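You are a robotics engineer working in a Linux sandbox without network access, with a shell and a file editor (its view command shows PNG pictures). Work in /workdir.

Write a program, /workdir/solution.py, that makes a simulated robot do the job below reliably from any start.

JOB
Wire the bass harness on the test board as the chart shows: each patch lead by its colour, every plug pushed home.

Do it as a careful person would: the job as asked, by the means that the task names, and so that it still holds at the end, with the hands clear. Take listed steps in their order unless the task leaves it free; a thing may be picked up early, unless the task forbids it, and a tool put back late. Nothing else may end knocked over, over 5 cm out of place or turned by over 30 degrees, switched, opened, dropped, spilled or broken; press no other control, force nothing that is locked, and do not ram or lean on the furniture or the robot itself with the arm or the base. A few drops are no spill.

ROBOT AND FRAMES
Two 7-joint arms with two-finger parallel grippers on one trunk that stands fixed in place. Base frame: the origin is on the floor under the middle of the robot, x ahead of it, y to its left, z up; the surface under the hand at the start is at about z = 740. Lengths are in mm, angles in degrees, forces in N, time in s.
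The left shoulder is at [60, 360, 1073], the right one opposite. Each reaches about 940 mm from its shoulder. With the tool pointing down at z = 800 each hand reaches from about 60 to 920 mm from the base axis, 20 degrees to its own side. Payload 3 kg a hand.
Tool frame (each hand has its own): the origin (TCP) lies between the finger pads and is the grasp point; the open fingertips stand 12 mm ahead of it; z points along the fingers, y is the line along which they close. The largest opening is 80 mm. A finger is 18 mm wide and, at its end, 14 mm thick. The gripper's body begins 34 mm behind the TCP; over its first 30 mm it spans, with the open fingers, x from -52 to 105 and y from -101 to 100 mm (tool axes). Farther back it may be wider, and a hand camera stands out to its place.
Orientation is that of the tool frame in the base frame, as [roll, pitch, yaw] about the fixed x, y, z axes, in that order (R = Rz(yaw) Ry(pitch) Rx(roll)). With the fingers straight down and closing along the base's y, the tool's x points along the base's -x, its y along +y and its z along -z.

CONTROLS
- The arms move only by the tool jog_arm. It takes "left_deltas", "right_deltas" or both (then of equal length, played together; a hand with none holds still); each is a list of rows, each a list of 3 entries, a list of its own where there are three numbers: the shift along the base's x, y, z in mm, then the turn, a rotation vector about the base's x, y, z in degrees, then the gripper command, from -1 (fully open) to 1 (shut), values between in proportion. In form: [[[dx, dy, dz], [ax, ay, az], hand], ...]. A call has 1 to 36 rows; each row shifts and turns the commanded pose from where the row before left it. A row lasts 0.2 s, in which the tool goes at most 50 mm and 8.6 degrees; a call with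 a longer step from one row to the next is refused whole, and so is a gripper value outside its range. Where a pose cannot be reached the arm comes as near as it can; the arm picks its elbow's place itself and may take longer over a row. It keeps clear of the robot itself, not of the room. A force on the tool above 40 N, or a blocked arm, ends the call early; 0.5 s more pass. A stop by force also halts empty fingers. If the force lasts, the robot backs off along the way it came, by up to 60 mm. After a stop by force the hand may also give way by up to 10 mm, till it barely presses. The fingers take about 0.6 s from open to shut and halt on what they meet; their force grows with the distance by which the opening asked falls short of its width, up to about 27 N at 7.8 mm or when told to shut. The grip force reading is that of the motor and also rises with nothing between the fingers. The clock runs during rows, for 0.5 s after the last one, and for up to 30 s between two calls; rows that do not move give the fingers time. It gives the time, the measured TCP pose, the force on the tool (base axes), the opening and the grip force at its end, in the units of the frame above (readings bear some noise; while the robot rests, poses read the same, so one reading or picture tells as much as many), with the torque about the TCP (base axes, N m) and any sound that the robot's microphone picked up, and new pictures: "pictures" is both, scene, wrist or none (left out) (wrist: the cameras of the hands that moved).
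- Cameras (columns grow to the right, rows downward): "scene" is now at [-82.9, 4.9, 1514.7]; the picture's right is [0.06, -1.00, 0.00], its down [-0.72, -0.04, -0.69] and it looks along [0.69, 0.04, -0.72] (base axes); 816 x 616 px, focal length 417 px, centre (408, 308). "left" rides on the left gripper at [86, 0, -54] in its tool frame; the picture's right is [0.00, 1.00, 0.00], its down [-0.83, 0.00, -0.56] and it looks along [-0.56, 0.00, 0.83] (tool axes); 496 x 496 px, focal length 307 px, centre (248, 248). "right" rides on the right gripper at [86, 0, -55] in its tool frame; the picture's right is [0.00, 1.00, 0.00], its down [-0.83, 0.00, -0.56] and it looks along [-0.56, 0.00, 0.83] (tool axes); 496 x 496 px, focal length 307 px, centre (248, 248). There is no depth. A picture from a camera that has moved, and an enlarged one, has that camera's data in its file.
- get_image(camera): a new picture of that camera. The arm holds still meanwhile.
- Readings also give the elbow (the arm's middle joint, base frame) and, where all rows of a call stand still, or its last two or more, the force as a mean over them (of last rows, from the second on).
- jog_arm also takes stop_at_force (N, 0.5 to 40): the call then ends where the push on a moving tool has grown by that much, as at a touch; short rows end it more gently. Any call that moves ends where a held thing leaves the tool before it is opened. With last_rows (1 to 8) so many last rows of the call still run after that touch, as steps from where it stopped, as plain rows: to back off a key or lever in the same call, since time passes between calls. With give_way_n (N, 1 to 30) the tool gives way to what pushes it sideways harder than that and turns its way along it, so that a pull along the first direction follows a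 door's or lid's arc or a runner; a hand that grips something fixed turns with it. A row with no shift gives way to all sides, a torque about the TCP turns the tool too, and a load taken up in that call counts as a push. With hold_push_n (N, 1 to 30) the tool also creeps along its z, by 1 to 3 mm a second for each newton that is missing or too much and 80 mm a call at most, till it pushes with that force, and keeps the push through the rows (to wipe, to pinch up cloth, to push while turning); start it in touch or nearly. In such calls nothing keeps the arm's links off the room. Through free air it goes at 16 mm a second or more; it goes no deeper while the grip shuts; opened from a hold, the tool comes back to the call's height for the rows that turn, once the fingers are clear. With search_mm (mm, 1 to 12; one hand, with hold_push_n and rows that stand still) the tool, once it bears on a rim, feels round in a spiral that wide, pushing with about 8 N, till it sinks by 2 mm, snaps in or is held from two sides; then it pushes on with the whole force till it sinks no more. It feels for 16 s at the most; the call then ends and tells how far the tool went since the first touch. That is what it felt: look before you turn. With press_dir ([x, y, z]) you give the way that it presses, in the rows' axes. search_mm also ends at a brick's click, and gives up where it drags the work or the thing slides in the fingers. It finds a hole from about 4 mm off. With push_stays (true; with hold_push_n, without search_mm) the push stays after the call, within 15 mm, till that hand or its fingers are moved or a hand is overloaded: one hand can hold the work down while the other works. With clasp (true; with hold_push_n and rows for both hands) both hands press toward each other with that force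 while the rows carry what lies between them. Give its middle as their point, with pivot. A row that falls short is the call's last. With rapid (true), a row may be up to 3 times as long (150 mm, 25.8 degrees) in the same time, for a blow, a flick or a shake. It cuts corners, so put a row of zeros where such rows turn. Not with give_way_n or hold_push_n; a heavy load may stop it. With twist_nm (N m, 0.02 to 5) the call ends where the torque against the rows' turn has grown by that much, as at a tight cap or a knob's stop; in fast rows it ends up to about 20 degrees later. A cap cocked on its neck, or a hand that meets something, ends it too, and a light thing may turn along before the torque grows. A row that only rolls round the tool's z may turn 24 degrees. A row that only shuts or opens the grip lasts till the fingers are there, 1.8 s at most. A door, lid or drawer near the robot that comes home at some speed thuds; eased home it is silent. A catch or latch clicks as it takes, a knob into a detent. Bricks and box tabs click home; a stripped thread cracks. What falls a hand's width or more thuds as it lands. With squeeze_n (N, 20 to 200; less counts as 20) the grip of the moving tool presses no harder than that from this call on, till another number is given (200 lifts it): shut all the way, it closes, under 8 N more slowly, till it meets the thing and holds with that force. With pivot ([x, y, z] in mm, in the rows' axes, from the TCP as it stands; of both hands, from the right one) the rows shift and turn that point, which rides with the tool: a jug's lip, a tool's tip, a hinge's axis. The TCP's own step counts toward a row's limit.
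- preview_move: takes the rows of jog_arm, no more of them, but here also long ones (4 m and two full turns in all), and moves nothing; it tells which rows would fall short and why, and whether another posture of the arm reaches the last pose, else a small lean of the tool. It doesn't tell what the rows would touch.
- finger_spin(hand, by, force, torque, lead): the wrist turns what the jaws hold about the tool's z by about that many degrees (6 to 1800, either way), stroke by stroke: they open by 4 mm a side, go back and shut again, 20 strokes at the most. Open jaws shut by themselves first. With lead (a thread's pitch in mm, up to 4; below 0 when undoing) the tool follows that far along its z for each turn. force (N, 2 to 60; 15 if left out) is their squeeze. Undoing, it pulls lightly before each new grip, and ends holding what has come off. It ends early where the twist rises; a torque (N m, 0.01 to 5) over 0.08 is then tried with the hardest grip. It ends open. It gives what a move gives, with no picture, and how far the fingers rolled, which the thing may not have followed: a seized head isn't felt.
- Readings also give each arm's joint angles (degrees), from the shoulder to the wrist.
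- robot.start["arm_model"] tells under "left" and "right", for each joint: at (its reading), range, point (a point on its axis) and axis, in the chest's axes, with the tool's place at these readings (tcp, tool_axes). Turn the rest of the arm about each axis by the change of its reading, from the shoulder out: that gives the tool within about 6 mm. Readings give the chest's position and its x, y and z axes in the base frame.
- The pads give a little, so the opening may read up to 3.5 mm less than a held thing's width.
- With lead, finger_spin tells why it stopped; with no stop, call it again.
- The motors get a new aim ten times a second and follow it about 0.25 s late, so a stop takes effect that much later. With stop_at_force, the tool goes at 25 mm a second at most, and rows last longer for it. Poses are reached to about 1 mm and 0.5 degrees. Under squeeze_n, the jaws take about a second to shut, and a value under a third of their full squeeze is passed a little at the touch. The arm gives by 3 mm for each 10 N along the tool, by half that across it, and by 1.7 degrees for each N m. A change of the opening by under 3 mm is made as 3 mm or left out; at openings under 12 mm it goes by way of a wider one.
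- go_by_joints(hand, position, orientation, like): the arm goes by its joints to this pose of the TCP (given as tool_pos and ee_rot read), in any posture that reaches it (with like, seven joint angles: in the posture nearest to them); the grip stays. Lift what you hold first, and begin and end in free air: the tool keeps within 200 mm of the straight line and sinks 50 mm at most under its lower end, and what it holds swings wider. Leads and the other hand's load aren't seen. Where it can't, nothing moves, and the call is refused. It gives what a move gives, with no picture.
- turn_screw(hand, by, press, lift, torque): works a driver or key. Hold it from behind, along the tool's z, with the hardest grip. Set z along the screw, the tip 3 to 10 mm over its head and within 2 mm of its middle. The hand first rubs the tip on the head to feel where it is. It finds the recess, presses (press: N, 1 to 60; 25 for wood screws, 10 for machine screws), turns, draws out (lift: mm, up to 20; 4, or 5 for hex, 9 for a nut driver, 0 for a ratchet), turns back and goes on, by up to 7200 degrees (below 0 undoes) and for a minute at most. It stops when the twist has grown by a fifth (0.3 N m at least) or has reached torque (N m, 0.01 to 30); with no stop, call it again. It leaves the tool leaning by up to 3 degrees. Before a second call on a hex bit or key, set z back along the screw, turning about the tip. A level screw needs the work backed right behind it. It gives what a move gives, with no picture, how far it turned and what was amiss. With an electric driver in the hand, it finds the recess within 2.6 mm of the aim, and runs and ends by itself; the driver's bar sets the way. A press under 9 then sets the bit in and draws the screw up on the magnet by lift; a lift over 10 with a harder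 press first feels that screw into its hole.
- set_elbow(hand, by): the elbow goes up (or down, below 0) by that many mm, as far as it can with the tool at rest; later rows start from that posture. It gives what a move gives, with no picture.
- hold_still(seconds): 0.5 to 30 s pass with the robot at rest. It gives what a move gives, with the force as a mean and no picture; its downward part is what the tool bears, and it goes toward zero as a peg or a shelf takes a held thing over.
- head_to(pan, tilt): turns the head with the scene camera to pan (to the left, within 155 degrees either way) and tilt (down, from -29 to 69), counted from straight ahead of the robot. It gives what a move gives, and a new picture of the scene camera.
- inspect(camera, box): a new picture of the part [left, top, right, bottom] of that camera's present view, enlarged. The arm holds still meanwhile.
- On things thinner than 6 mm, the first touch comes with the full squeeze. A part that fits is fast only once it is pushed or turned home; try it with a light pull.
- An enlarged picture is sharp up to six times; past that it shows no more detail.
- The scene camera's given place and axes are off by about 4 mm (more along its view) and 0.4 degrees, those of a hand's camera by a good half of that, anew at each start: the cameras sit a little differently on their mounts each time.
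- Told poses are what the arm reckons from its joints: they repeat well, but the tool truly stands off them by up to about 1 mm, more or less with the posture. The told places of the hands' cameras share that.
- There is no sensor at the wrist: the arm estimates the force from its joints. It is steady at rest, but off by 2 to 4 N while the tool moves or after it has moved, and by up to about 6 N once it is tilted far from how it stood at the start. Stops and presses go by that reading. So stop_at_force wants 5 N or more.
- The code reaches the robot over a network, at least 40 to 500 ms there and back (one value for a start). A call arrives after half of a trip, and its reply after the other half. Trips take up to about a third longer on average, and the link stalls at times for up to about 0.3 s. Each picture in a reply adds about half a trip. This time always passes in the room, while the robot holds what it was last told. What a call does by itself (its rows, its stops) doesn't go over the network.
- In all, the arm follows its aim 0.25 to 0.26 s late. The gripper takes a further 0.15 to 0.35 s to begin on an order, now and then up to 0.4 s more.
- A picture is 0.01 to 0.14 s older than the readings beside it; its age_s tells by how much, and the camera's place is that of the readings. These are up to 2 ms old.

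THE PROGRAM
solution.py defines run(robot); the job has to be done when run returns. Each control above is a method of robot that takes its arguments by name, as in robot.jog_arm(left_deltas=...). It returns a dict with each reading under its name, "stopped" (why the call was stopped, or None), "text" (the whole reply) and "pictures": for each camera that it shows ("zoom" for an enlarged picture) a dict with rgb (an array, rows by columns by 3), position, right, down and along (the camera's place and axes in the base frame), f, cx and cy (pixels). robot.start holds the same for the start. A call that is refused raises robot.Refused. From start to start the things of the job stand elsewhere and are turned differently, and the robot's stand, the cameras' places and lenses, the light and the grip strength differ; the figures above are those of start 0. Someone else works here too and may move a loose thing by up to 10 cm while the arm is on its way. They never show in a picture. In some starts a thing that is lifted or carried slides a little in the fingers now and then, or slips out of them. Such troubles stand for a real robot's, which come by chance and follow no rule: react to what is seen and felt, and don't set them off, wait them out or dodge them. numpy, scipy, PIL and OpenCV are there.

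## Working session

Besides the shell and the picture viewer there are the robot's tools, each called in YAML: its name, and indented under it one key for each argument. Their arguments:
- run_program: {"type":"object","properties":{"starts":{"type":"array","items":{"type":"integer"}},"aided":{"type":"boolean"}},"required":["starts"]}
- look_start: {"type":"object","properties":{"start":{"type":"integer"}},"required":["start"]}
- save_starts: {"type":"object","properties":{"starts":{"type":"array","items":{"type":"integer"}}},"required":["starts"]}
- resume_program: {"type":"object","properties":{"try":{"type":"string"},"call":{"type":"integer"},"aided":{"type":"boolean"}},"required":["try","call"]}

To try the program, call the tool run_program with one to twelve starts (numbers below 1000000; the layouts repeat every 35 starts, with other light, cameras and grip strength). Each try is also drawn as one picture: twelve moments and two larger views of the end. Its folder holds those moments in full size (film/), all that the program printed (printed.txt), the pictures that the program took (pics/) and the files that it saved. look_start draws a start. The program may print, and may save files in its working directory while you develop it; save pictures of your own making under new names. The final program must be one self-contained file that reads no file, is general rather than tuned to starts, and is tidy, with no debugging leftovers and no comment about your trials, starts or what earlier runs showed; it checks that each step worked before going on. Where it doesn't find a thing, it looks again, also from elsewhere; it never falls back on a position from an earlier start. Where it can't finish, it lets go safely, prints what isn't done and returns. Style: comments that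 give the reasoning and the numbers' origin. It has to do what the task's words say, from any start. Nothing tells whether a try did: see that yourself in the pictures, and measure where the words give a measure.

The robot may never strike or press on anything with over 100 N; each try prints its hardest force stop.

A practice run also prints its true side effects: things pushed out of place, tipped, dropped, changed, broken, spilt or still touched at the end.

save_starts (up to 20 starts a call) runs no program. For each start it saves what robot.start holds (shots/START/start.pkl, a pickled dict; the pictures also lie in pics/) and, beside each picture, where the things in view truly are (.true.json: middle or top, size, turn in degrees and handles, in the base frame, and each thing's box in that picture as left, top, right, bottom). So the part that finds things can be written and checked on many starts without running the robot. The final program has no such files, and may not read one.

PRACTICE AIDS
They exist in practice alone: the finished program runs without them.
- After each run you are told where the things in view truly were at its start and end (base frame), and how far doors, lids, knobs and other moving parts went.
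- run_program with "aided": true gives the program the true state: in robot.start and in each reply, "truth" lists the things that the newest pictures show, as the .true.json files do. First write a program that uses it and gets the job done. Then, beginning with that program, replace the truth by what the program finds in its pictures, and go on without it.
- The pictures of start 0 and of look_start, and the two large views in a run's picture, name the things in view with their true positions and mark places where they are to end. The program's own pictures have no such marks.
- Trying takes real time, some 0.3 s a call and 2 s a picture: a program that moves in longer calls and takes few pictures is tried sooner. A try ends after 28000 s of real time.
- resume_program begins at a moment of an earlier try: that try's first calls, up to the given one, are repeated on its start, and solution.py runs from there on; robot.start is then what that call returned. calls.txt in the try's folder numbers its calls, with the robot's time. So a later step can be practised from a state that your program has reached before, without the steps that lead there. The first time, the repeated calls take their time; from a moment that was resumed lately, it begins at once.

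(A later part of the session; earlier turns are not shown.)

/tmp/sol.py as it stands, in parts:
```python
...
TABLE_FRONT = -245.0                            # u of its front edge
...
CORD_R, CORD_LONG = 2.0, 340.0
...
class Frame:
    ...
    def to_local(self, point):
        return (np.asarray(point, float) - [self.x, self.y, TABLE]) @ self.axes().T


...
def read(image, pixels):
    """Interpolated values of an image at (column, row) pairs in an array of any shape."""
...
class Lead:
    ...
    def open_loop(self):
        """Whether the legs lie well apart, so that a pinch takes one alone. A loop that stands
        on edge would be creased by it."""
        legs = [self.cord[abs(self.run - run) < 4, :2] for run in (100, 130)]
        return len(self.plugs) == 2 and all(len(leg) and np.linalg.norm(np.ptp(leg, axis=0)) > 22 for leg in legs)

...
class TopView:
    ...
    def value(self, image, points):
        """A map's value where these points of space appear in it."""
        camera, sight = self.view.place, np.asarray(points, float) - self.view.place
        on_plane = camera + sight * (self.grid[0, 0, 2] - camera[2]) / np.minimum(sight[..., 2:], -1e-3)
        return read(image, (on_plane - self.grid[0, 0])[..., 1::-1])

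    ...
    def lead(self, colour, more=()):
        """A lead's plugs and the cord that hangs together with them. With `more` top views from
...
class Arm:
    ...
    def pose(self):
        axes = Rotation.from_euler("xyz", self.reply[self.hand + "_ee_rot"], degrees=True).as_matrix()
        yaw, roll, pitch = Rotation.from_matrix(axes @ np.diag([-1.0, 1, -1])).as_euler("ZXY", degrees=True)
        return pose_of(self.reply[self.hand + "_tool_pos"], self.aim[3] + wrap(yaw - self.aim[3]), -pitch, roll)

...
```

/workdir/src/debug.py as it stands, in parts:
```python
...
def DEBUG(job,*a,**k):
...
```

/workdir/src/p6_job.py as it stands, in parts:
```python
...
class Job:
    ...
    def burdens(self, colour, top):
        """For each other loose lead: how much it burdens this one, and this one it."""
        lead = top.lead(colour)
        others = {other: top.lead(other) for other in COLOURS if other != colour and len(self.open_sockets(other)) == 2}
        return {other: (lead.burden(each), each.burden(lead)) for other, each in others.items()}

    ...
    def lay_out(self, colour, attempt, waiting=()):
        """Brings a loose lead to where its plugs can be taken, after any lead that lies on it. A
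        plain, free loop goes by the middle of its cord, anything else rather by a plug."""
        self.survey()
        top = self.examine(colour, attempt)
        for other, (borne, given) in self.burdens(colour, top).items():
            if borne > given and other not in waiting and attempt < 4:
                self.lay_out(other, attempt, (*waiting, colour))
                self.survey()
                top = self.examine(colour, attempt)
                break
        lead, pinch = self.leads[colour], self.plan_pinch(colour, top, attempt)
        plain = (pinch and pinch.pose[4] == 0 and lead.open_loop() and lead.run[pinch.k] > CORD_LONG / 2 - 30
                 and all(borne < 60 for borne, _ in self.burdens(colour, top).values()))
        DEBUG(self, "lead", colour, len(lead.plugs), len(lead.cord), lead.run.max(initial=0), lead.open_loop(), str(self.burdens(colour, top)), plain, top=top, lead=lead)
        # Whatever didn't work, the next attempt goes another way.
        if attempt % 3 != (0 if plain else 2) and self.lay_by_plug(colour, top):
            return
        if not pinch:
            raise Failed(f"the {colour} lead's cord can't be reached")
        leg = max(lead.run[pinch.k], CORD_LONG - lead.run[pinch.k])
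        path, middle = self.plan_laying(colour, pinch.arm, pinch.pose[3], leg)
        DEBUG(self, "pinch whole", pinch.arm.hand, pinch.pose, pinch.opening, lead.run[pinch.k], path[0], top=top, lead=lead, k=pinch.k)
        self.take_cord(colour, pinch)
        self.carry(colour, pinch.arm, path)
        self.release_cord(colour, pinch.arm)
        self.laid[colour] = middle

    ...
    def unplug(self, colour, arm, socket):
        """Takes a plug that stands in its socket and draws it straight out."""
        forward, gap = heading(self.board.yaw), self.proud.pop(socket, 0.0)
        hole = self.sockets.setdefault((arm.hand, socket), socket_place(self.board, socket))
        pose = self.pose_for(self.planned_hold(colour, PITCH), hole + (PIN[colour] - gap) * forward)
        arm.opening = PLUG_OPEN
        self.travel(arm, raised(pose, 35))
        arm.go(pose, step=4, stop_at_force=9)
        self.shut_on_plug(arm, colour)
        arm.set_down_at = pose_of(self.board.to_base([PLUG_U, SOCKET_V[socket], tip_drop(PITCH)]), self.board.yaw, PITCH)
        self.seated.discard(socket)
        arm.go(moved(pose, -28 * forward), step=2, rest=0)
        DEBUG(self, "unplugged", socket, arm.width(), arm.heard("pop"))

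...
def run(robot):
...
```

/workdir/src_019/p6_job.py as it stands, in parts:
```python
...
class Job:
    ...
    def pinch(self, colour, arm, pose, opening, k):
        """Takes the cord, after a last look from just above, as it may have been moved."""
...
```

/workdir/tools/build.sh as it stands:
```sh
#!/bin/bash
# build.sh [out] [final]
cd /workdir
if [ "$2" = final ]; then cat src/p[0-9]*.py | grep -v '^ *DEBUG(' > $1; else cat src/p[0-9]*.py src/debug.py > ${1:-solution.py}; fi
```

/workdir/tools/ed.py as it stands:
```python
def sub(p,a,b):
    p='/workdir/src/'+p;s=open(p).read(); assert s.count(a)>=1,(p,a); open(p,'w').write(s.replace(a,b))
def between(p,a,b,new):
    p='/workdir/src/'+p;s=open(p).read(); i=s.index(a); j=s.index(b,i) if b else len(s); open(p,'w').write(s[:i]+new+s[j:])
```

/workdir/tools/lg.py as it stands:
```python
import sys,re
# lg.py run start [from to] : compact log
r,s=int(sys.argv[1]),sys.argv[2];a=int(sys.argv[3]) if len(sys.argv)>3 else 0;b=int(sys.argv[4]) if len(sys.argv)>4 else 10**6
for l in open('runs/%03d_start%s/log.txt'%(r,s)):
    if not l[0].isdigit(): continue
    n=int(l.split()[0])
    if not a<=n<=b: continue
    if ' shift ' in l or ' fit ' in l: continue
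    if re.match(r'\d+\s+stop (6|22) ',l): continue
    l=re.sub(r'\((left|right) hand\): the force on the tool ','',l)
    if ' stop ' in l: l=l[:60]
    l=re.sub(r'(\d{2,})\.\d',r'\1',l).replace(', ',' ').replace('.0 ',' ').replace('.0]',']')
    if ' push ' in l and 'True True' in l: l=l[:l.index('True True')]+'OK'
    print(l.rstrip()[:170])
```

run_program:
  starts: [166,149,159,152,141,142,144,145,146,147,148,150]

```text
start 166: the program ran to its end; ended at 632 s after 287 calls; force stops 0; side effects: none; picture: runs/026_start166/film.png
truly, at the start (base frame, mm): red patch lead middle [789.0, 432.0, 744.0]; red plug middle [893.0, 423.0, 746.0], turned -110.0 degrees; red plug middle [880.0, 387.0, 746.0], turned -109.0 degrees; white patch lead middle [788.0, -310.0, 743.0]; white plug middle [873.0, -247.0, 746.0], turned -65.0 degrees; white plug middle [890.0, -282.0, 746.0], turned -64.0 degrees; blue patch lead middle [691.0, 408.0, 743.0]; blue plug middle [796.0, 418.0, 746.0], turned -95.0 degrees; blue plug middle [793.0, 380.0, 746.0], turned -95.0 degrees; green patch lead middle [774.0, -301.0, 745.0]; green plug middle [864.0, -354.0, 746.0], turned -129.0 degrees; green plug middle [844.0, -380.0, 746.0], turned -133.0 degrees
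truly, at the end (base frame, mm): red patch lead middle [587.0, 174.0, 766.0]; red plug middle [679.0, 89.0, 780.0], turned 90.0 degrees; red plug middle [679.0, 253.0, 780.0], turned 90.0 degrees; white patch lead middle [581.0, 110.0, 769.0]; white plug middle [681.0, 53.0, 780.0], turned 90.0 degrees; white plug middle [681.0, 165.0, 780.0], turned 90.0 degrees; blue patch lead middle [582.0, -38.0, 762.0]; blue plug middle [681.0, -95.0, 780.0], turned 90.0 degrees; blue plug middle [681.0, 17.0, 780.0], turned 90.0 degrees; green patch lead middle [607.0, -92.0, 763.0]; green plug middle [682.0, -183.0, 780.0], turned -90.0 degrees; green plug middle [681.0, -19.0, 780.0], turned -91.0 degrees
All eight plugs are home.

start 149: the program ran to its end; ended at 688 s after 307 calls; force stops 0; side effects: none; picture: runs/026_start149/film.png
truly, at the start (base frame, mm): red patch lead middle [560.0, 364.0, 744.0]; red plug middle [647.0, 421.0, 746.0], turned -69.0 degrees; red plug middle [661.0, 385.0, 746.0], turned -67.0 degrees; white patch lead middle [772.0, -350.0, 743.0]; white plug middle [843.0, -271.0, 746.0], turned -53.0 degrees; white plug middle [866.0, -301.0, 746.0], turned -53.0 degrees; blue patch lead middle [520.0, 361.0, 744.0]; blue plug middle [621.0, 326.0, 746.0], turned -119.0 degrees; blue plug middle [601.0, 294.0, 746.0], turned -119.0 degrees; green patch lead middle [619.0, -487.0, 743.0]; green plug middle [714.0, -439.0, 746.0], turned -74.0 degrees; green plug middle [725.0, -476.0, 746.0], turned -74.0 degrees; wiring chart middle [928.0, 61.0, 873.0], turned -93.0 degrees
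truly, at the end (base frame, mm): red patch lead middle [589.0, 118.0, 759.0]; red plug middle [679.0, 203.0, 780.0], turned -90.0 degrees; red plug middle [679.0, 39.0, 780.0], turned -90.0 degrees; white patch lead middle [581.0, 59.0, 769.0]; white plug middle [681.0, 3.0, 780.0], turned 90.0 degrees; white plug middle [681.0, 115.0, 780.0], turned 90.0 degrees; blue patch lead middle [583.0, -83.0, 762.0]; blue plug middle [681.0, -33.0, 780.0], turned -90.0 degrees; blue plug middle [681.0, -145.0, 780.0], turned -90.0 degrees; green patch lead middle [586.0, -151.0, 769.0]; green plug middle [681.0, -233.0, 780.0], turned 90.0 degrees; green plug middle [681.0, -69.0, 780.0], turned 90.0 degrees
All eight plugs are home.

start 159: the program ran to its end; ended at 881 s after 355 calls; force stops 0; side effects: none; picture: runs/026_start159/film.png
truly, at the start (base frame, mm): red patch lead middle [681.0, 298.0, 743.0]; red plug middle [772.0, 347.0, 746.0], turned -72.0 degrees; red plug middle [783.0, 311.0, 746.0], turned -72.0 degrees; white patch lead middle [577.0, -265.0, 743.0]; white plug middle [681.0, -243.0, 746.0], turned -89.0 degrees; white plug middle [682.0, -281.0, 746.0], turned -89.0 degrees; blue patch lead middle [825.0, 166.0, 770.0]; blue plug middle [915.0, 168.0, 746.0], turned -94.0 degrees; blue plug middle [913.0, 131.0, 746.0], turned -94.0 degrees; green patch lead middle [825.0, -479.0, 743.0]; green plug middle [915.0, -424.0, 746.0], turned -69.0 degrees; green plug middle [929.0, -459.0, 746.0], turned -69.0 degrees
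truly, at the end (base frame, mm): red patch lead middle [639.0, 71.0, 758.0]; red plug middle [729.0, 153.0, 780.0], turned -90.0 degrees; red plug middle [729.0, -11.0, 780.0], turned -90.0 degrees; white patch lead middle [633.0, 10.0, 761.0]; white plug middle [731.0, -47.0, 780.0], turned 90.0 degrees; white plug middle [731.0, 65.0, 780.0], turned 90.0 degrees; blue patch lead middle [635.0, -134.0, 764.0]; blue plug middle [731.0, -83.0, 780.0], turned -90.0 degrees; blue plug middle [731.0, -195.0, 780.0], turned -90.0 degrees; green patch lead middle [640.0, -205.0, 763.0]; green plug middle [731.0, -283.0, 780.0], turned 89.0 degrees; green plug middle [731.0, -119.0, 780.0], turned -90.0 degrees
All eight plugs are home.

start 152: the program ran to its end; ended at 566 s after 273 calls; force stops 0; side effects: none; picture: runs/026_start152/film.png
truly, at the start (base frame, mm): red patch lead middle [639.0, 285.0, 743.0]; red plug middle [729.0, 336.0, 746.0], turned -71.0 degrees; red plug middle [742.0, 300.0, 746.0], turned -71.0 degrees; white patch lead middle [564.0, -427.0, 743.0]; white plug middle [669.0, -411.0, 746.0], turned -91.0 degrees; white plug middle [668.0, -449.0, 746.0], turned -91.0 degrees; blue patch lead middle [751.0, 76.0, 797.0]; blue plug middle [829.0, 102.0, 746.0], turned -88.0 degrees; blue plug middle [830.0, 64.0, 746.0], turned -88.0 degrees; green patch lead middle [729.0, -494.0, 743.0]; green plug middle [832.0, -527.0, 746.0], turned -126.0 degrees; green plug middle [810.0, -558.0, 746.0], turned -126.0 degrees
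truly, at the end (base frame, mm): red patch lead middle [588.0, 22.0, 765.0]; red plug middle [679.0, 103.0, 780.0], turned -90.0 degrees; red plug middle [679.0, -61.0, 780.0], turned -90.0 degrees; white patch lead middle [581.0, -40.0, 768.0]; white plug middle [681.0, -97.0, 780.0], turned 90.0 degrees; white plug middle [681.0, 15.0, 780.0], turned 90.0 degrees; blue patch lead middle [583.0, -191.0, 771.0]; blue plug middle [682.0, -133.0, 780.0], turned -90.0 degrees; blue plug middle [682.0, -245.0, 780.0], turned -90.0 degrees; green patch lead middle [586.0, -254.0, 767.0]; green plug middle [681.0, -169.0, 780.0], turned -90.0 degrees; green plug middle [682.0, -333.0, 780.0], turned -91.0 degrees
All eight plugs are home.

start 141: the program ran to its end; ended at 758 s after 291 calls; force stops 0; side effects: none; picture: runs/026_start141/film.png
truly, at the start (base frame, mm): red patch lead middle [790.0, 385.0, 743.0]; red plug middle [894.0, 377.0, 746.0], turned -105.0 degrees; red plug middle [884.0, 341.0, 746.0], turned -105.0 degrees; white patch lead middle [811.0, -429.0, 743.0]; white plug middle [886.0, -358.0, 746.0], turned -57.0 degrees; white plug middle [906.0, -390.0, 746.0], turned -57.0 degrees; blue patch lead middle [684.0, 274.0, 743.0]; blue plug middle [788.0, 295.0, 746.0], turned -89.0 degrees; blue plug middle [788.0, 257.0, 746.0], turned -89.0 degrees; green patch lead middle [641.0, -420.0, 743.0]; green plug middle [723.0, -488.0, 746.0], turned -119.0 degrees
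truly, at the end (base frame, mm): red patch lead middle [637.0, 71.0, 765.0]; red plug middle [729.0, 153.0, 780.0], turned 90.0 degrees; white patch lead middle [632.0, 9.0, 766.0]; white plug middle [731.0, -47.0, 780.0], turned 90.0 degrees; white plug middle [731.0, 65.0, 780.0], turned 90.0 degrees; blue patch lead middle [632.0, -139.0, 762.0]; blue plug middle [732.0, -195.0, 780.0], turned 90.0 degrees; blue plug middle [731.0, -83.0, 780.0], turned 90.0 degrees; green patch lead middle [637.0, -199.0, 763.0]; green plug middle [731.0, -119.0, 780.0], turned -90.0 degrees; green plug middle [732.0, -283.0, 780.0], turned -90.0 degrees
All eight plugs are home.

start 142: the program ran to its end; ended at 672 s after 283 calls; force stops 0; side effects: none; picture: runs/026_start142/film.png
truly, at the start (base frame, mm): red patch lead middle [638.0, 317.0, 743.0]; red plug middle [741.0, 332.0, 746.0], turned -92.0 degrees; red plug middle [739.0, 294.0, 746.0], turned -92.0 degrees; white patch lead middle [584.0, -365.0, 743.0]; white plug middle [681.0, -408.0, 746.0], turned -125.0 degrees; white plug middle [659.0, -440.0, 746.0], turned -125.0 degrees; blue patch lead middle [529.0, 128.0, 743.0]; blue plug middle [635.0, 138.0, 746.0], turned -95.0 degrees; blue plug middle [631.0, 100.0, 746.0], turned -95.0 degrees; green patch lead middle [656.0, -522.0, 743.0]; green plug middle [762.0, -512.0, 746.0], turned -95.0 degrees; green plug middle [758.0, -550.0, 746.0], turned -95.0 degrees; wiring chart middle [926.0, -188.0, 873.0], turned -93.0 degrees
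truly, at the end (base frame, mm): red patch lead middle [588.0, 22.0, 763.0]; red plug middle [679.0, -61.0, 780.0], turned 90.0 degrees; red plug middle [679.0, 103.0, 780.0], turned 90.0 degrees; white patch lead middle [582.0, -40.0, 763.0]; white plug middle [681.0, 15.0, 780.0], turned -90.0 degrees; white plug middle [681.0, -97.0, 780.0], turned -90.0 degrees; blue patch lead middle [585.0, -190.0, 756.0]; blue plug middle [682.0, -133.0, 780.0], turned -90.0 degrees; blue plug middle [681.0, -245.0, 780.0], turned -90.0 degrees; green patch lead middle [587.0, -251.0, 762.0]; green plug middle [681.0, -169.0, 780.0], turned -90.0 degrees; green plug middle [682.0, -333.0, 780.0], turned -90.0 degrees
All eight plugs are home.

start 144: the program ran to its end; ended at 663 s after 260 calls; force stops 0; side effects: none; picture: runs/026_start144/film.png
truly, at the start (base frame, mm): red patch lead middle [530.0, 274.0, 743.0]; red plug middle [618.0, 328.0, 746.0], turned -69.0 degrees; red plug middle [632.0, 293.0, 746.0], turned -69.0 degrees; white patch lead middle [648.0, -439.0, 743.0]; white plug middle [751.0, -411.0, 746.0], turned -85.0 degrees; white plug middle [754.0, -449.0, 746.0], turned -85.0 degrees; blue patch lead middle [743.0, 175.0, 743.0]; blue plug middle [840.0, 163.0, 746.0], turned -93.0 degrees; blue plug middle [838.0, 125.0, 746.0], turned -93.0 degrees; green patch lead middle [755.0, -465.0, 743.0]; green plug middle [854.0, -424.0, 746.0], turned -99.0 degrees; green plug middle [848.0, -461.0, 746.0], turned -99.0 degrees
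truly, at the end (base frame, mm): red patch lead middle [588.0, 21.0, 762.0]; red plug middle [679.0, 103.0, 780.0], turned -90.0 degrees; red plug middle [679.0, -61.0, 780.0], turned -90.0 degrees; white patch lead middle [581.0, -41.0, 765.0]; white plug middle [681.0, -97.0, 780.0], turned 90.0 degrees; white plug middle [681.0, 15.0, 780.0], turned 90.0 degrees; blue patch lead middle [587.0, -172.0, 761.0]; blue plug middle [681.0, -133.0, 780.0], turned -90.0 degrees; blue plug middle [681.0, -245.0, 780.0], turned -90.0 degrees; green patch lead middle [592.0, -264.0, 763.0]; green plug middle [681.0, -169.0, 780.0], turned -90.0 degrees; green plug middle [681.0, -333.0, 780.0], turned -90.0 degrees
All eight plugs are home.

start 145: the program ran to its end; ended at 600 s after 273 calls; force stops 0; side effects: none; picture: runs/026_start145/film.png
truly, at the start (base frame, mm): red patch lead middle [681.0, 401.0, 743.0]; red plug middle [771.0, 351.0, 746.0], turned -130.0 degrees; red plug middle [747.0, 322.0, 746.0], turned -130.0 degrees; white patch lead middle [603.0, -370.0, 743.0]; white plug middle [709.0, -375.0, 746.0], turned -103.0 degrees; white plug middle [700.0, -412.0, 746.0], turned -103.0 degrees; blue patch lead middle [748.0, 287.0, 743.0]; blue plug middle [855.0, 297.0, 746.0], turned -99.0 degrees; blue plug middle [848.0, 259.0, 746.0], turned -99.0 degrees; green patch lead middle [643.0, -455.0, 743.0]; green plug middle [742.0, -493.0, 746.0], turned -122.0 degrees; green plug middle [722.0, -526.0, 746.0], turned -122.0 degrees
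truly, at the end (base frame, mm): red patch lead middle [639.0, 71.0, 760.0]; red plug middle [729.0, -11.0, 780.0], turned 90.0 degrees; red plug middle [729.0, 153.0, 780.0], turned 91.0 degrees; white patch lead middle [633.0, 11.0, 760.0]; white plug middle [731.0, 65.0, 780.0], turned -90.0 degrees; white plug middle [732.0, -47.0, 780.0], turned -90.0 degrees; blue patch lead middle [632.0, -134.0, 763.0]; blue plug middle [732.0, -195.0, 780.0], turned 90.0 degrees; blue plug middle [731.0, -83.0, 780.0], turned 90.0 degrees; green patch lead middle [637.0, -200.0, 763.0]; green plug middle [731.0, -119.0, 780.0], turned -90.0 degrees; green plug middle [732.0, -283.0, 780.0], turned -90.0 degrees
All eight plugs are home.

start 146: the program ran to its end; ended at 609 s after 274 calls; force stops 0; side effects: none; picture: runs/026_start146/film.png
truly, at the start (base frame, mm): red patch lead middle [833.0, 315.0, 743.0]; red plug middle [932.0, 285.0, 746.0], turned -118.0 degrees; red plug middle [915.0, 252.0, 746.0], turned -118.0 degrees; white patch lead middle [739.0, -359.0, 743.0]; blue patch lead middle [562.0, 207.0, 743.0]; blue plug middle [663.0, 240.0, 746.0], turned -82.0 degrees; blue plug middle [668.0, 202.0, 746.0], turned -82.0 degrees; green patch lead middle [799.0, -460.0, 743.0]; green plug middle [905.0, -449.0, 746.0], turned -94.0 degrees; green plug middle [902.0, -487.0, 746.0], turned -94.0 degrees
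truly, at the end (base frame, mm): red patch lead middle [638.0, 71.0, 763.0]; red plug middle [729.0, 153.0, 780.0], turned 90.0 degrees; white patch lead middle [633.0, 12.0, 760.0]; white plug middle [731.0, -47.0, 780.0], turned -90.0 degrees; blue patch lead middle [633.0, -140.0, 760.0]; blue plug middle [731.0, -83.0, 780.0], turned -90.0 degrees; blue plug middle [731.0, -195.0, 780.0], turned -90.0 degrees; green patch lead middle [637.0, -201.0, 765.0]; green plug middle [731.0, -119.0, 780.0], turned -90.0 degrees; green plug middle [731.0, -283.0, 780.0], turned -90.0 degrees
All eight plugs are home.

start 147: the program ran to its end; ended at 561 s after 267 calls; force stops 0; side effects: none; picture: runs/026_start147/film.png
truly, at the start (base frame, mm): red patch lead middle [519.0, 284.0, 743.0]; red plug middle [617.0, 317.0, 746.0], turned -82.0 degrees; red plug middle [622.0, 279.0, 746.0], turned -82.0 degrees; white patch lead middle [750.0, -371.0, 743.0]; white plug middle [840.0, -338.0, 746.0], turned -124.0 degrees; white plug middle [819.0, -369.0, 746.0], turned -124.0 degrees; blue patch lead middle [494.0, 138.0, 743.0]; blue plug middle [572.0, 209.0, 746.0], turned -58.0 degrees; blue plug middle [592.0, 177.0, 746.0], turned -58.0 degrees; green patch lead middle [697.0, -496.0, 743.0]; green plug middle [802.0, -506.0, 746.0], turned -106.0 degrees; green plug middle [792.0, -543.0, 746.0], turned -106.0 degrees
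truly, at the end (base frame, mm): red patch lead middle [539.0, 19.0, 760.0]; red plug middle [629.0, 103.0, 780.0], turned -90.0 degrees; red plug middle [629.0, -61.0, 780.0], turned -90.0 degrees; white patch lead middle [541.0, -17.0, 763.0]; white plug middle [632.0, -97.0, 780.0], turned 90.0 degrees; white plug middle [631.0, 15.0, 780.0], turned 90.0 degrees; blue patch lead middle [533.0, -185.0, 762.0]; blue plug middle [632.0, -133.0, 780.0], turned -90.0 degrees; blue plug middle [632.0, -245.0, 780.0], turned -90.0 degrees; green patch lead middle [537.0, -250.0, 762.0]; green plug middle [632.0, -169.0, 780.0], turned -90.0 degrees; green plug middle [632.0, -333.0, 780.0], turned -90.0 degrees
All eight plugs are home.

start 148: the program ran to its end; ended at 725 s after 324 calls; force stops 1, the hardest at 40 N; side effects: none; picture: runs/026_start148/film.png
truly, at the start (base frame, mm): red patch lead middle [706.0, 265.0, 743.0]; red plug middle [809.0, 267.0, 746.0], turned -99.0 degrees; red plug middle [803.0, 229.0, 746.0], turned -99.0 degrees; white patch lead middle [535.0, -377.0, 743.0]; white plug middle [630.0, -425.0, 746.0], turned -127.0 degrees; white plug middle [607.0, -455.0, 746.0], turned -127.0 degrees; blue patch lead middle [704.0, 158.0, 743.0]; blue plug middle [783.0, 176.0, 746.0], turned -53.0 degrees; blue plug middle [806.0, 145.0, 746.0], turned -53.0 degrees; green patch lead middle [678.0, -518.0, 743.0]; green plug middle [767.0, -460.0, 746.0], turned -67.0 degrees; green plug middle [781.0, -495.0, 746.0], turned -67.0 degrees; wiring chart middle [867.0, -116.0, 873.0], turned -84.0 degrees
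truly, at the end (base frame, mm): red patch lead middle [538.0, 22.0, 763.0]; red plug middle [629.0, -61.0, 780.0], turned 90.0 degrees; red plug middle [629.0, 103.0, 780.0], turned 90.0 degrees; white patch lead middle [532.0, -40.0, 762.0]; white plug middle [631.0, 15.0, 780.0], turned -90.0 degrees; white plug middle [632.0, -97.0, 780.0], turned -90.0 degrees; blue patch lead middle [546.0, -159.0, 760.0]; blue plug middle [632.0, -133.0, 780.0], turned -90.0 degrees; blue plug middle [632.0, -245.0, 780.0], turned -90.0 degrees; green patch lead middle [538.0, -250.0, 761.0]; green plug middle [631.0, -169.0, 780.0], turned -90.0 degrees; green plug middle [632.0, -333.0, 780.0], turned -90.0 degrees
Trying again: the blue lead slipped out of the fingers.
All eight plugs are home.

start 150: the program ran to its end; ended at 652 s after 296 calls; force stops 0; side effects: none; picture: runs/026_start150/film.png
truly, at the start (base frame, mm): red patch lead middle [661.0, 319.0, 743.0]; red plug middle [765.0, 310.0, 746.0], turned -106.0 degrees; red plug middle [754.0, 273.0, 746.0], turned -106.0 degrees; white patch lead middle [471.0, -425.0, 743.0]; white plug middle [556.0, -362.0, 746.0], turned -64.0 degrees; white plug middle [573.0, -397.0, 746.0], turned -64.0 degrees; blue patch lead middle [575.0, 202.0, 743.0]; blue plug middle [678.0, 230.0, 746.0], turned -85.0 degrees; blue plug middle [681.0, 192.0, 746.0], turned -85.0 degrees; green patch lead middle [588.0, -611.0, 743.0]; green plug middle [667.0, -540.0, 746.0], turned -58.0 degrees; green plug middle [687.0, -572.0, 746.0], turned -58.0 degrees
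truly, at the end (base frame, mm): red patch lead middle [538.0, 21.0, 763.0]; red plug middle [629.0, -61.0, 780.0], turned 90.0 degrees; red plug middle [629.0, 103.0, 780.0], turned 90.0 degrees; white patch lead middle [533.0, -38.0, 760.0]; white plug middle [631.0, 15.0, 780.0], turned -90.0 degrees; white plug middle [632.0, -97.0, 780.0], turned -90.0 degrees; blue patch lead middle [532.0, -192.0, 762.0]; blue plug middle [632.0, -133.0, 780.0], turned -90.0 degrees; blue plug middle [632.0, -245.0, 780.0], turned -90.0 degrees; green patch lead middle [537.0, -250.0, 765.0]; green plug middle [631.0, -169.0, 780.0], turned -90.0 degrees; green plug middle [632.0, -333.0, 780.0], turned -90.0 degrees
Trying again: the fingers missed the white cord.
All eight plugs are home.
```

```bash
cd /workdir; cat > tools/odd.py <<'E'
# odd.py RUN : unusual lines of all logs of a run
import sys,glob,re
for f in sorted(glob.glob('runs/%03d_*/log.txt'%int(sys.argv[1]))):
    out=[];L=open(f).read().splitlines()
    for l in L:
        w=l.split()
        if 'TROUBLE' in l or 'untwist' in l or 'short' in l or 'unplugged' in l or 'passed its limit' in l: out.append(w[0]+' '+' '.join(w[1:])[:60])
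        elif ' pads ' in l and int(w[-1])>30: out.append(l)
        elif ' push ' in l and 'True True' not in l: out.append(l[:80])
        elif ' plugs ' in l and l.count('[')==0: out.append(l)
        elif ' pinched ' in l and not 1.25<float(w[3])<3.3: out.append(l[:30])
        elif ' shut ' in l and not 9.7<float(w[3])<11: out.append(l)
        elif ' shift ' in l and not -1.6<float(w[3])<1.9: out.append(l)
    print(f.split('/')[1],'pinch',sum('pinch whole' in l for l in L),'hang',sum(' hang ' in l for l in L),'|',' | '.join(re.sub(' +',' ',o) for o in out))
E
python3 tools/odd.py 26
```

```text
026_start141 pinch 4 hang 1 | 40 untwist [-140.7, 55.3, 125.1, 146.6, -43.3, 77.6, 11.6] [-43
026_start142 pinch 3 hang 1 | 105 t626 push 5 True False [-12.0, -0.0, -0.0, 0.0, -0.5, -0.2] [-1.6, -0.1, 1.6
026_start144 pinch 4 hang 0 | 
026_start145 pinch 4 hang 1 | 
026_start146 pinch 3 hang 2 | 35 untwist [-146.8, 49.3, 129.3, 147.5, -37.9, 72.9, 7.5] [-43.
026_start147 pinch 4 hang 0 | 
026_start148 pinch 5 hang 1 | 42 t249 push 1 True False [-4.2, 0.3, -0.9, -0.2, -0.6, -0.1] [-1.9, -1.6, -1.1] | 66 t369 TROUBLE the blue lead slipped out of the fingers | 88 t493 unplugged 6 10.1 True | 115 stop 6 16 11 (right hand): the force on the tool passed its 
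026_start149 pinch 2 hang 3 | 29 t213 shut 4.2
026_start150 pinch 4 hang 1 | 32 t210 pinched 0.0 [-0.0, 0.6 | 33 t210 TROUBLE the fingers missed the white cord
026_start152 pinch 4 hang 0 | 68 t369 push 6 True False [-12.5, -0.1, -0.1, 0.1, -0.4, -0.1] [-0.7, -1.4, -0.3
026_start159 pinch 4 hang 4 | 75 t443 shut 2.5 | 116 t680 unplugged 7 10.1 True | 126 t755 unplugged 5 10.1 True | 140 t833 push 7 True False [-3.5, 0.3, -0.2, 0.2, -0.4, -0.4] [-2.5, 0.1, -0.3]
026_start166 pinch 3 hang 2 | 
```

```bash
cd /workdir; python3 tools/lg.py 26 142 99 110 | cut -c1-150; echo; python3 tools/lg.py 26 152 62 73 | cut -c1-150; echo; python3 tools/lg.py 26 148 36 46 | cut -c1-150;  python3 tools/lg.py 26 148 60 95 | cut -c1-150; echo; python3 tools/lg.py 26 150 28 40 | cut -c1-150; echo;  python3 tools/lg.py 26 159 100 145 | cut -c1-150
```

```text
99 t605 hover 114
101 t614 shut 9.9
103 t619 held [2.4 0.2 -9.1] 1.3 9.9
105 t626 push 5 True False [-12 -0 -0 0 -0.5 -0.2] [-1.6 -0.1 1.6]
107 t630 held [2.3 0.3 -9.4] 0.6 9.9
109 t642 push 5 OK
110 t658 check [0 1 2 3]

62 t349 hover 99
64 t356 shut 10
66 t361 held [0.8 0 -6.7] 7.2 10
68 t369 push 6 True False [-12 -0.1 -0.1 0.1 -0.4 -0.1] [-0.7 -1.4 -0.3]
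70 t372 held [0.1 0.1 -6.9] 0.2 10
72 t381 push 6 OK
73 t389 plugs blue [-97 -39 70 11]

36 t229 hover 173
38 t236 shut 10
40 t241 held [3.6 -0.2 -8.9] 0.1 10
42 t249 push 1 True False [-4.2 0.3 -0.9 -0.2 -0.6 -0.1] [-1.9 -1.6 -1.1]
44 t252 held [3.3 0 -9.4] 2.9 10
46 t265 push 1 OK
60 t331 no grip None 0 False 0 True
61 t331 no grip None 0 False 0 True
62 t331 pinch whole left [632 174 754 102 -32 0] 22 163 [556 -189 956 -90 -0 0]
64 t345 pinched 2 [-0.2 0.4 0.2 0.3 0.2 -0.2]
65    resync [633 174 1051 102 -31 -0.2] [0.1 -0.9 -2.9 0 0 0] [0.8 -1.3 -0.4] [36 6.2 -25 119 43 49 87]
66 t369 TROUBLE the blue lead slipped out of the fingers
67 t390 lead blue 2 205 170 True {'green': (np.float64(0.0) np.float64(0.0))} True
68 t390 no grip None 0 False 0 False
69 t390 no grip None 0 False 0 False
70 t390 no grip None 3 False 0 True
71 t390 no grip None 7 False 0 True
72 t390 pinch whole right [677 -176 849 -89 0 0] 22 163 [556 -189 956 89 0 0]
73 t405 pinched 2.4 [0.1 -0.1 -3.5 0 -0.3 0.1]
74    pads 6
75 t436 plugs blue [-121 -48 38 11] [-111 -103 42 11]
76 t436 grip 6 right 0 15 23 0 25 323 False
77    ring [0.9 -0.1 -0.4] 0.800000011920929
78 t442 hover 107
80 t448 shut 10
82 t453 held [3.1 -0.1 -8.9] 0.3 10
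84 t465 push 6 OK
85 t473 plugs blue [-75 -25 78 11]
86 t473 no grip 4 0 False 0 False
87 t489 shut 10
88 t493 unplugged 6 10 True
89 t493 hang -50 -130 right
90    resync [614 -164 1165 -0.1 15 0] [-0.6 0.8 2.5 -0.2 0.2 -0.3] [-0.1 -1 -2.2] [53 -4.4 -31 112 -9.7 57 26]
92 t524 held [2.2 -0.2 -7.6] 0.8 10
94 t534 push 6 OK
95 t542 plugs blue [-75 -16 64 11]

29 t176 push 0 OK
30 t197 lead white 2 193 181 True {'blue': (np.float64(0.0) np.float64(0.0)) 'green': (np.fl True
31 t197 pinch whole right [390 -450 752 -5 0 0] 22 171 [557 -149 951 90 0 0]
32 t210 pinched 0 [-0 0.6 -3.5 0.1 0.1 -0.2]
33 t210 TROUBLE the fingers missed the white cord
34 t229 lead white 2 197 187 True {'blue': (np.float64(0.0) np.float64(0.0)) 'green': (np.fl True
35 t229 grip None right 0 15 23 0 25 320 False
36 t235 hover 184
38 t242 shut 10
39 t244 hang -70 0 right
40    resync [552 -362 1165 25 15 -0.4] [0.1 0.2 -2.6 0 0 0] [-0.6 0.4 -0.5] [-17 -20 13 129 14 57 -36]

101 t587 pinched 1.8 [0.5 -0.1 0 0.2 0.3 -0.1]
102    pads 7
103 t617 plugs green [-99 -245 2 11] [-105 -171 -2 11]
104 t617 grip 7 right 0 15 23 0 25 240 False
105 t621 hover 115
107 t629 shut 10
109 t634 held [3.9 0.3 -8.6] 1.3 10
111 t647 push 7 OK
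112 t656 plugs green [-81 -141 18 11]
113 t656 no grip 5 33 False 9.6 False
114    ring [-0.2 0.5 -0.8] 0.800000011920929
115 t677 shut 10
116 t680 unplugged 7 10 True
117 t680 hang -169 -54 right
118    resync [696 -282 1165 -0.2 15 0] [0.7 -0.6 3.3 0.1 0.2 0.2] [-0.9 0.6 -1.3] [0.4 5.4 7.2 101 -2.9 57 8.8]
120 t712 held [3.8 0.2 -9.2] 0.2 10
122 t725 push 5 OK
123 t733 plugs green [-71 -150 -46 11]
124 t733 no grip 7 18 False 9.6 False
125 t752 shut 10
126 t755 unplugged 5 10 True
127 t755 hang -169 -54 right
129 t785 held [3 0.4 -8.2] 0.8 10
131 t798 push 5 OK
132 t806 plugs green [-113 -169 -48 11]
133 t806 grip 7 right 0 15 23 0 25 112 False
134 t812 hover 107
136 t819 shut 10
138 t825 held [3.9 -0 -7.9] 0.6 10
140 t833 push 7 True False [-3.5 0.3 -0.2 0.2 -0.4 -0.4] [-2.5 0.1 -0.3]
142 t837 held [4.5 0.1 -8.8] 2.8 10
144 t850 push 7 OK
145    resync [704 53 920 0 -11 0] [-2.9 -1.4 -0.4 -0.1 0.3 -0.2] [0.2 0.4 -0.2] [11 46 19 72 -9.7 72 29]
```

```bash
cd /workdir; cp -r src src_026; python3 - <<'E'
import sys; sys.path.insert(0,'tools')
from ed import sub,between
between('p6_job.py',"        plain = (pinch and","        DEBUG(self, \"lead\"","""        plain = (pinch and lead.open_loop() and lead.run[pinch.k] > CORD_LONG / 2 - 30
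                 and pinch.pose[4] == 0 and self.board.to_local(pinch.pose[:3])[0] > TABLE_FRONT
                 and all(borne < 60 for borne, _ in self.burdens(colour, top).values()))
""")
E
tools/build.sh /tmp/f.py final; awk '{l=length($0); if(l>120)a++; else if(l>110)b++; else if(l>100)c++} END{print NR,a,b,c}' /tmp/f.py; awk 'length($0)>120{print NR": "$0}' /tmp/f.py; cat > tools/lint.py <<'E'
import ast,sys,builtins,symtable,re,collections
src=open(sys.argv[1]).read();t=ast.parse(src)
st=symtable.symtable(src,'s','exec');g={x.get_name() for x in st.get_symbols() if x.is_assigned() or x.is_imported()}
def walk(s):
    for x in s.get_symbols():
        if x.is_global() and x.is_referenced() and x.get_name() not in g and not hasattr(builtins,x.get_name()): print('undefined',x.get_name(),s.get_name())
    for c in s.get_children(): walk(c)
walk(st)
loads=collections.Counter([n.id for n in ast.walk(t) if isinstance(n,ast.Name) and isinstance(n.ctx,ast.Load)]+[n.attr for n in ast.walk(t) if isinstance(n,ast.Attribute) and isinstance(n.ctx,ast.Load)])
print('unused globals',[x for x in g if not loads[x]])
print('unused defs',[n.name for n in ast.walk(t) if isinstance(n,ast.FunctionDef) and not loads[n.name]])
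print('unused attrs',{n.attr for n in ast.walk(t) if isinstance(n,ast.Attribute) and isinstance(n.ctx,ast.Store) and not loads[n.attr]})
for f in ast.walk(t):
    if isinstance(f,ast.FunctionDef):
        L={n.id for n in ast.walk(f) if isinstance(n,ast.Name) and isinstance(n.ctx,ast.Load)}
        u=[x for x in {n.id for n in ast.walk(f) if isinstance(n,ast.Name) and isinstance(n.ctx,ast.Store)}|{a.arg for a in f.args.args} if x not in L and x not in('_','self')]
        if u: print('unused local',f.name,u)
names={n.name for c in t.body if isinstance(c,ast.ClassDef) for n in c.body if isinstance(n,ast.FunctionDef)}|{n.attr for n in ast.walk(t) if isinstance(n,ast.Attribute) and isinstance(n.ctx,ast.Store)}|{n.target.id for c in t.body if isinstance(c,ast.ClassDef) for n in c.body if isinstance(n,ast.AnnAssign)}
print('unknown attrs',{n.attr for n in ast.walk(t) if isinstance(n,ast.Attribute) and isinstance(n.value,ast.Name) and n.value.id in('self','arm','job','lead','plug','pinch','grip','top','view') and n.attr not in names})
E
python3 tools/lint.py /tmp/f.py
```

```text
1556 9 38 66
424:             points = points[np.linalg.norm((points[:, None] - plug.at(np.arange(-12.0, 27, 2)))[..., :2], axis=-1).min(1) > 9]
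610:     best, rating = climb(lambda tries, scale: score(tries, max(0.4 * scale, 0.15)), np.r_[rough, 0], [1.0, 0.3, 1.5, 0.3])
771:                 hand=self.hand, position=self.home[:3].tolist(), like=list(self.robot.start[self.hand + "_joint angles"]),
799:         fingers = [np.vstack([finger_corners(width + more, side) + [0, 0, 1.5] for more in (-3, 5)]) for side in (-1, 1)]
900:             if self.chart is None or all(self.room(a + share * (b - a), arm.opening) > 10 for share in np.linspace(0, 1, 14)):
1006:                 self.travel(arm, pose_of(guess - back * heading(self.board.yaw) + [0, 0, up], self.board.yaw, PITCH), rest=2)
1184:             poses = [pose_of(self.board.to_base([max(u + 11 - back * high, least_u), v, max(up * high, 25)]), yaw, pitch * up)
1348:             choices.append((1000 + cost / 10 + self.place_beside(colour, socket)[0] if anew else cost, k, socket, anew, others))
1455:         arm.set_down_at = pose_of(self.board.to_base([PLUG_U, SOCKET_V[socket], tip_drop(PITCH)]), self.board.yaw, PITCH)
unused globals []
unused defs ['__init__', '__init__', '__init__', 'force', '__init__']
unused attrs set()
unknown attrs set()
```

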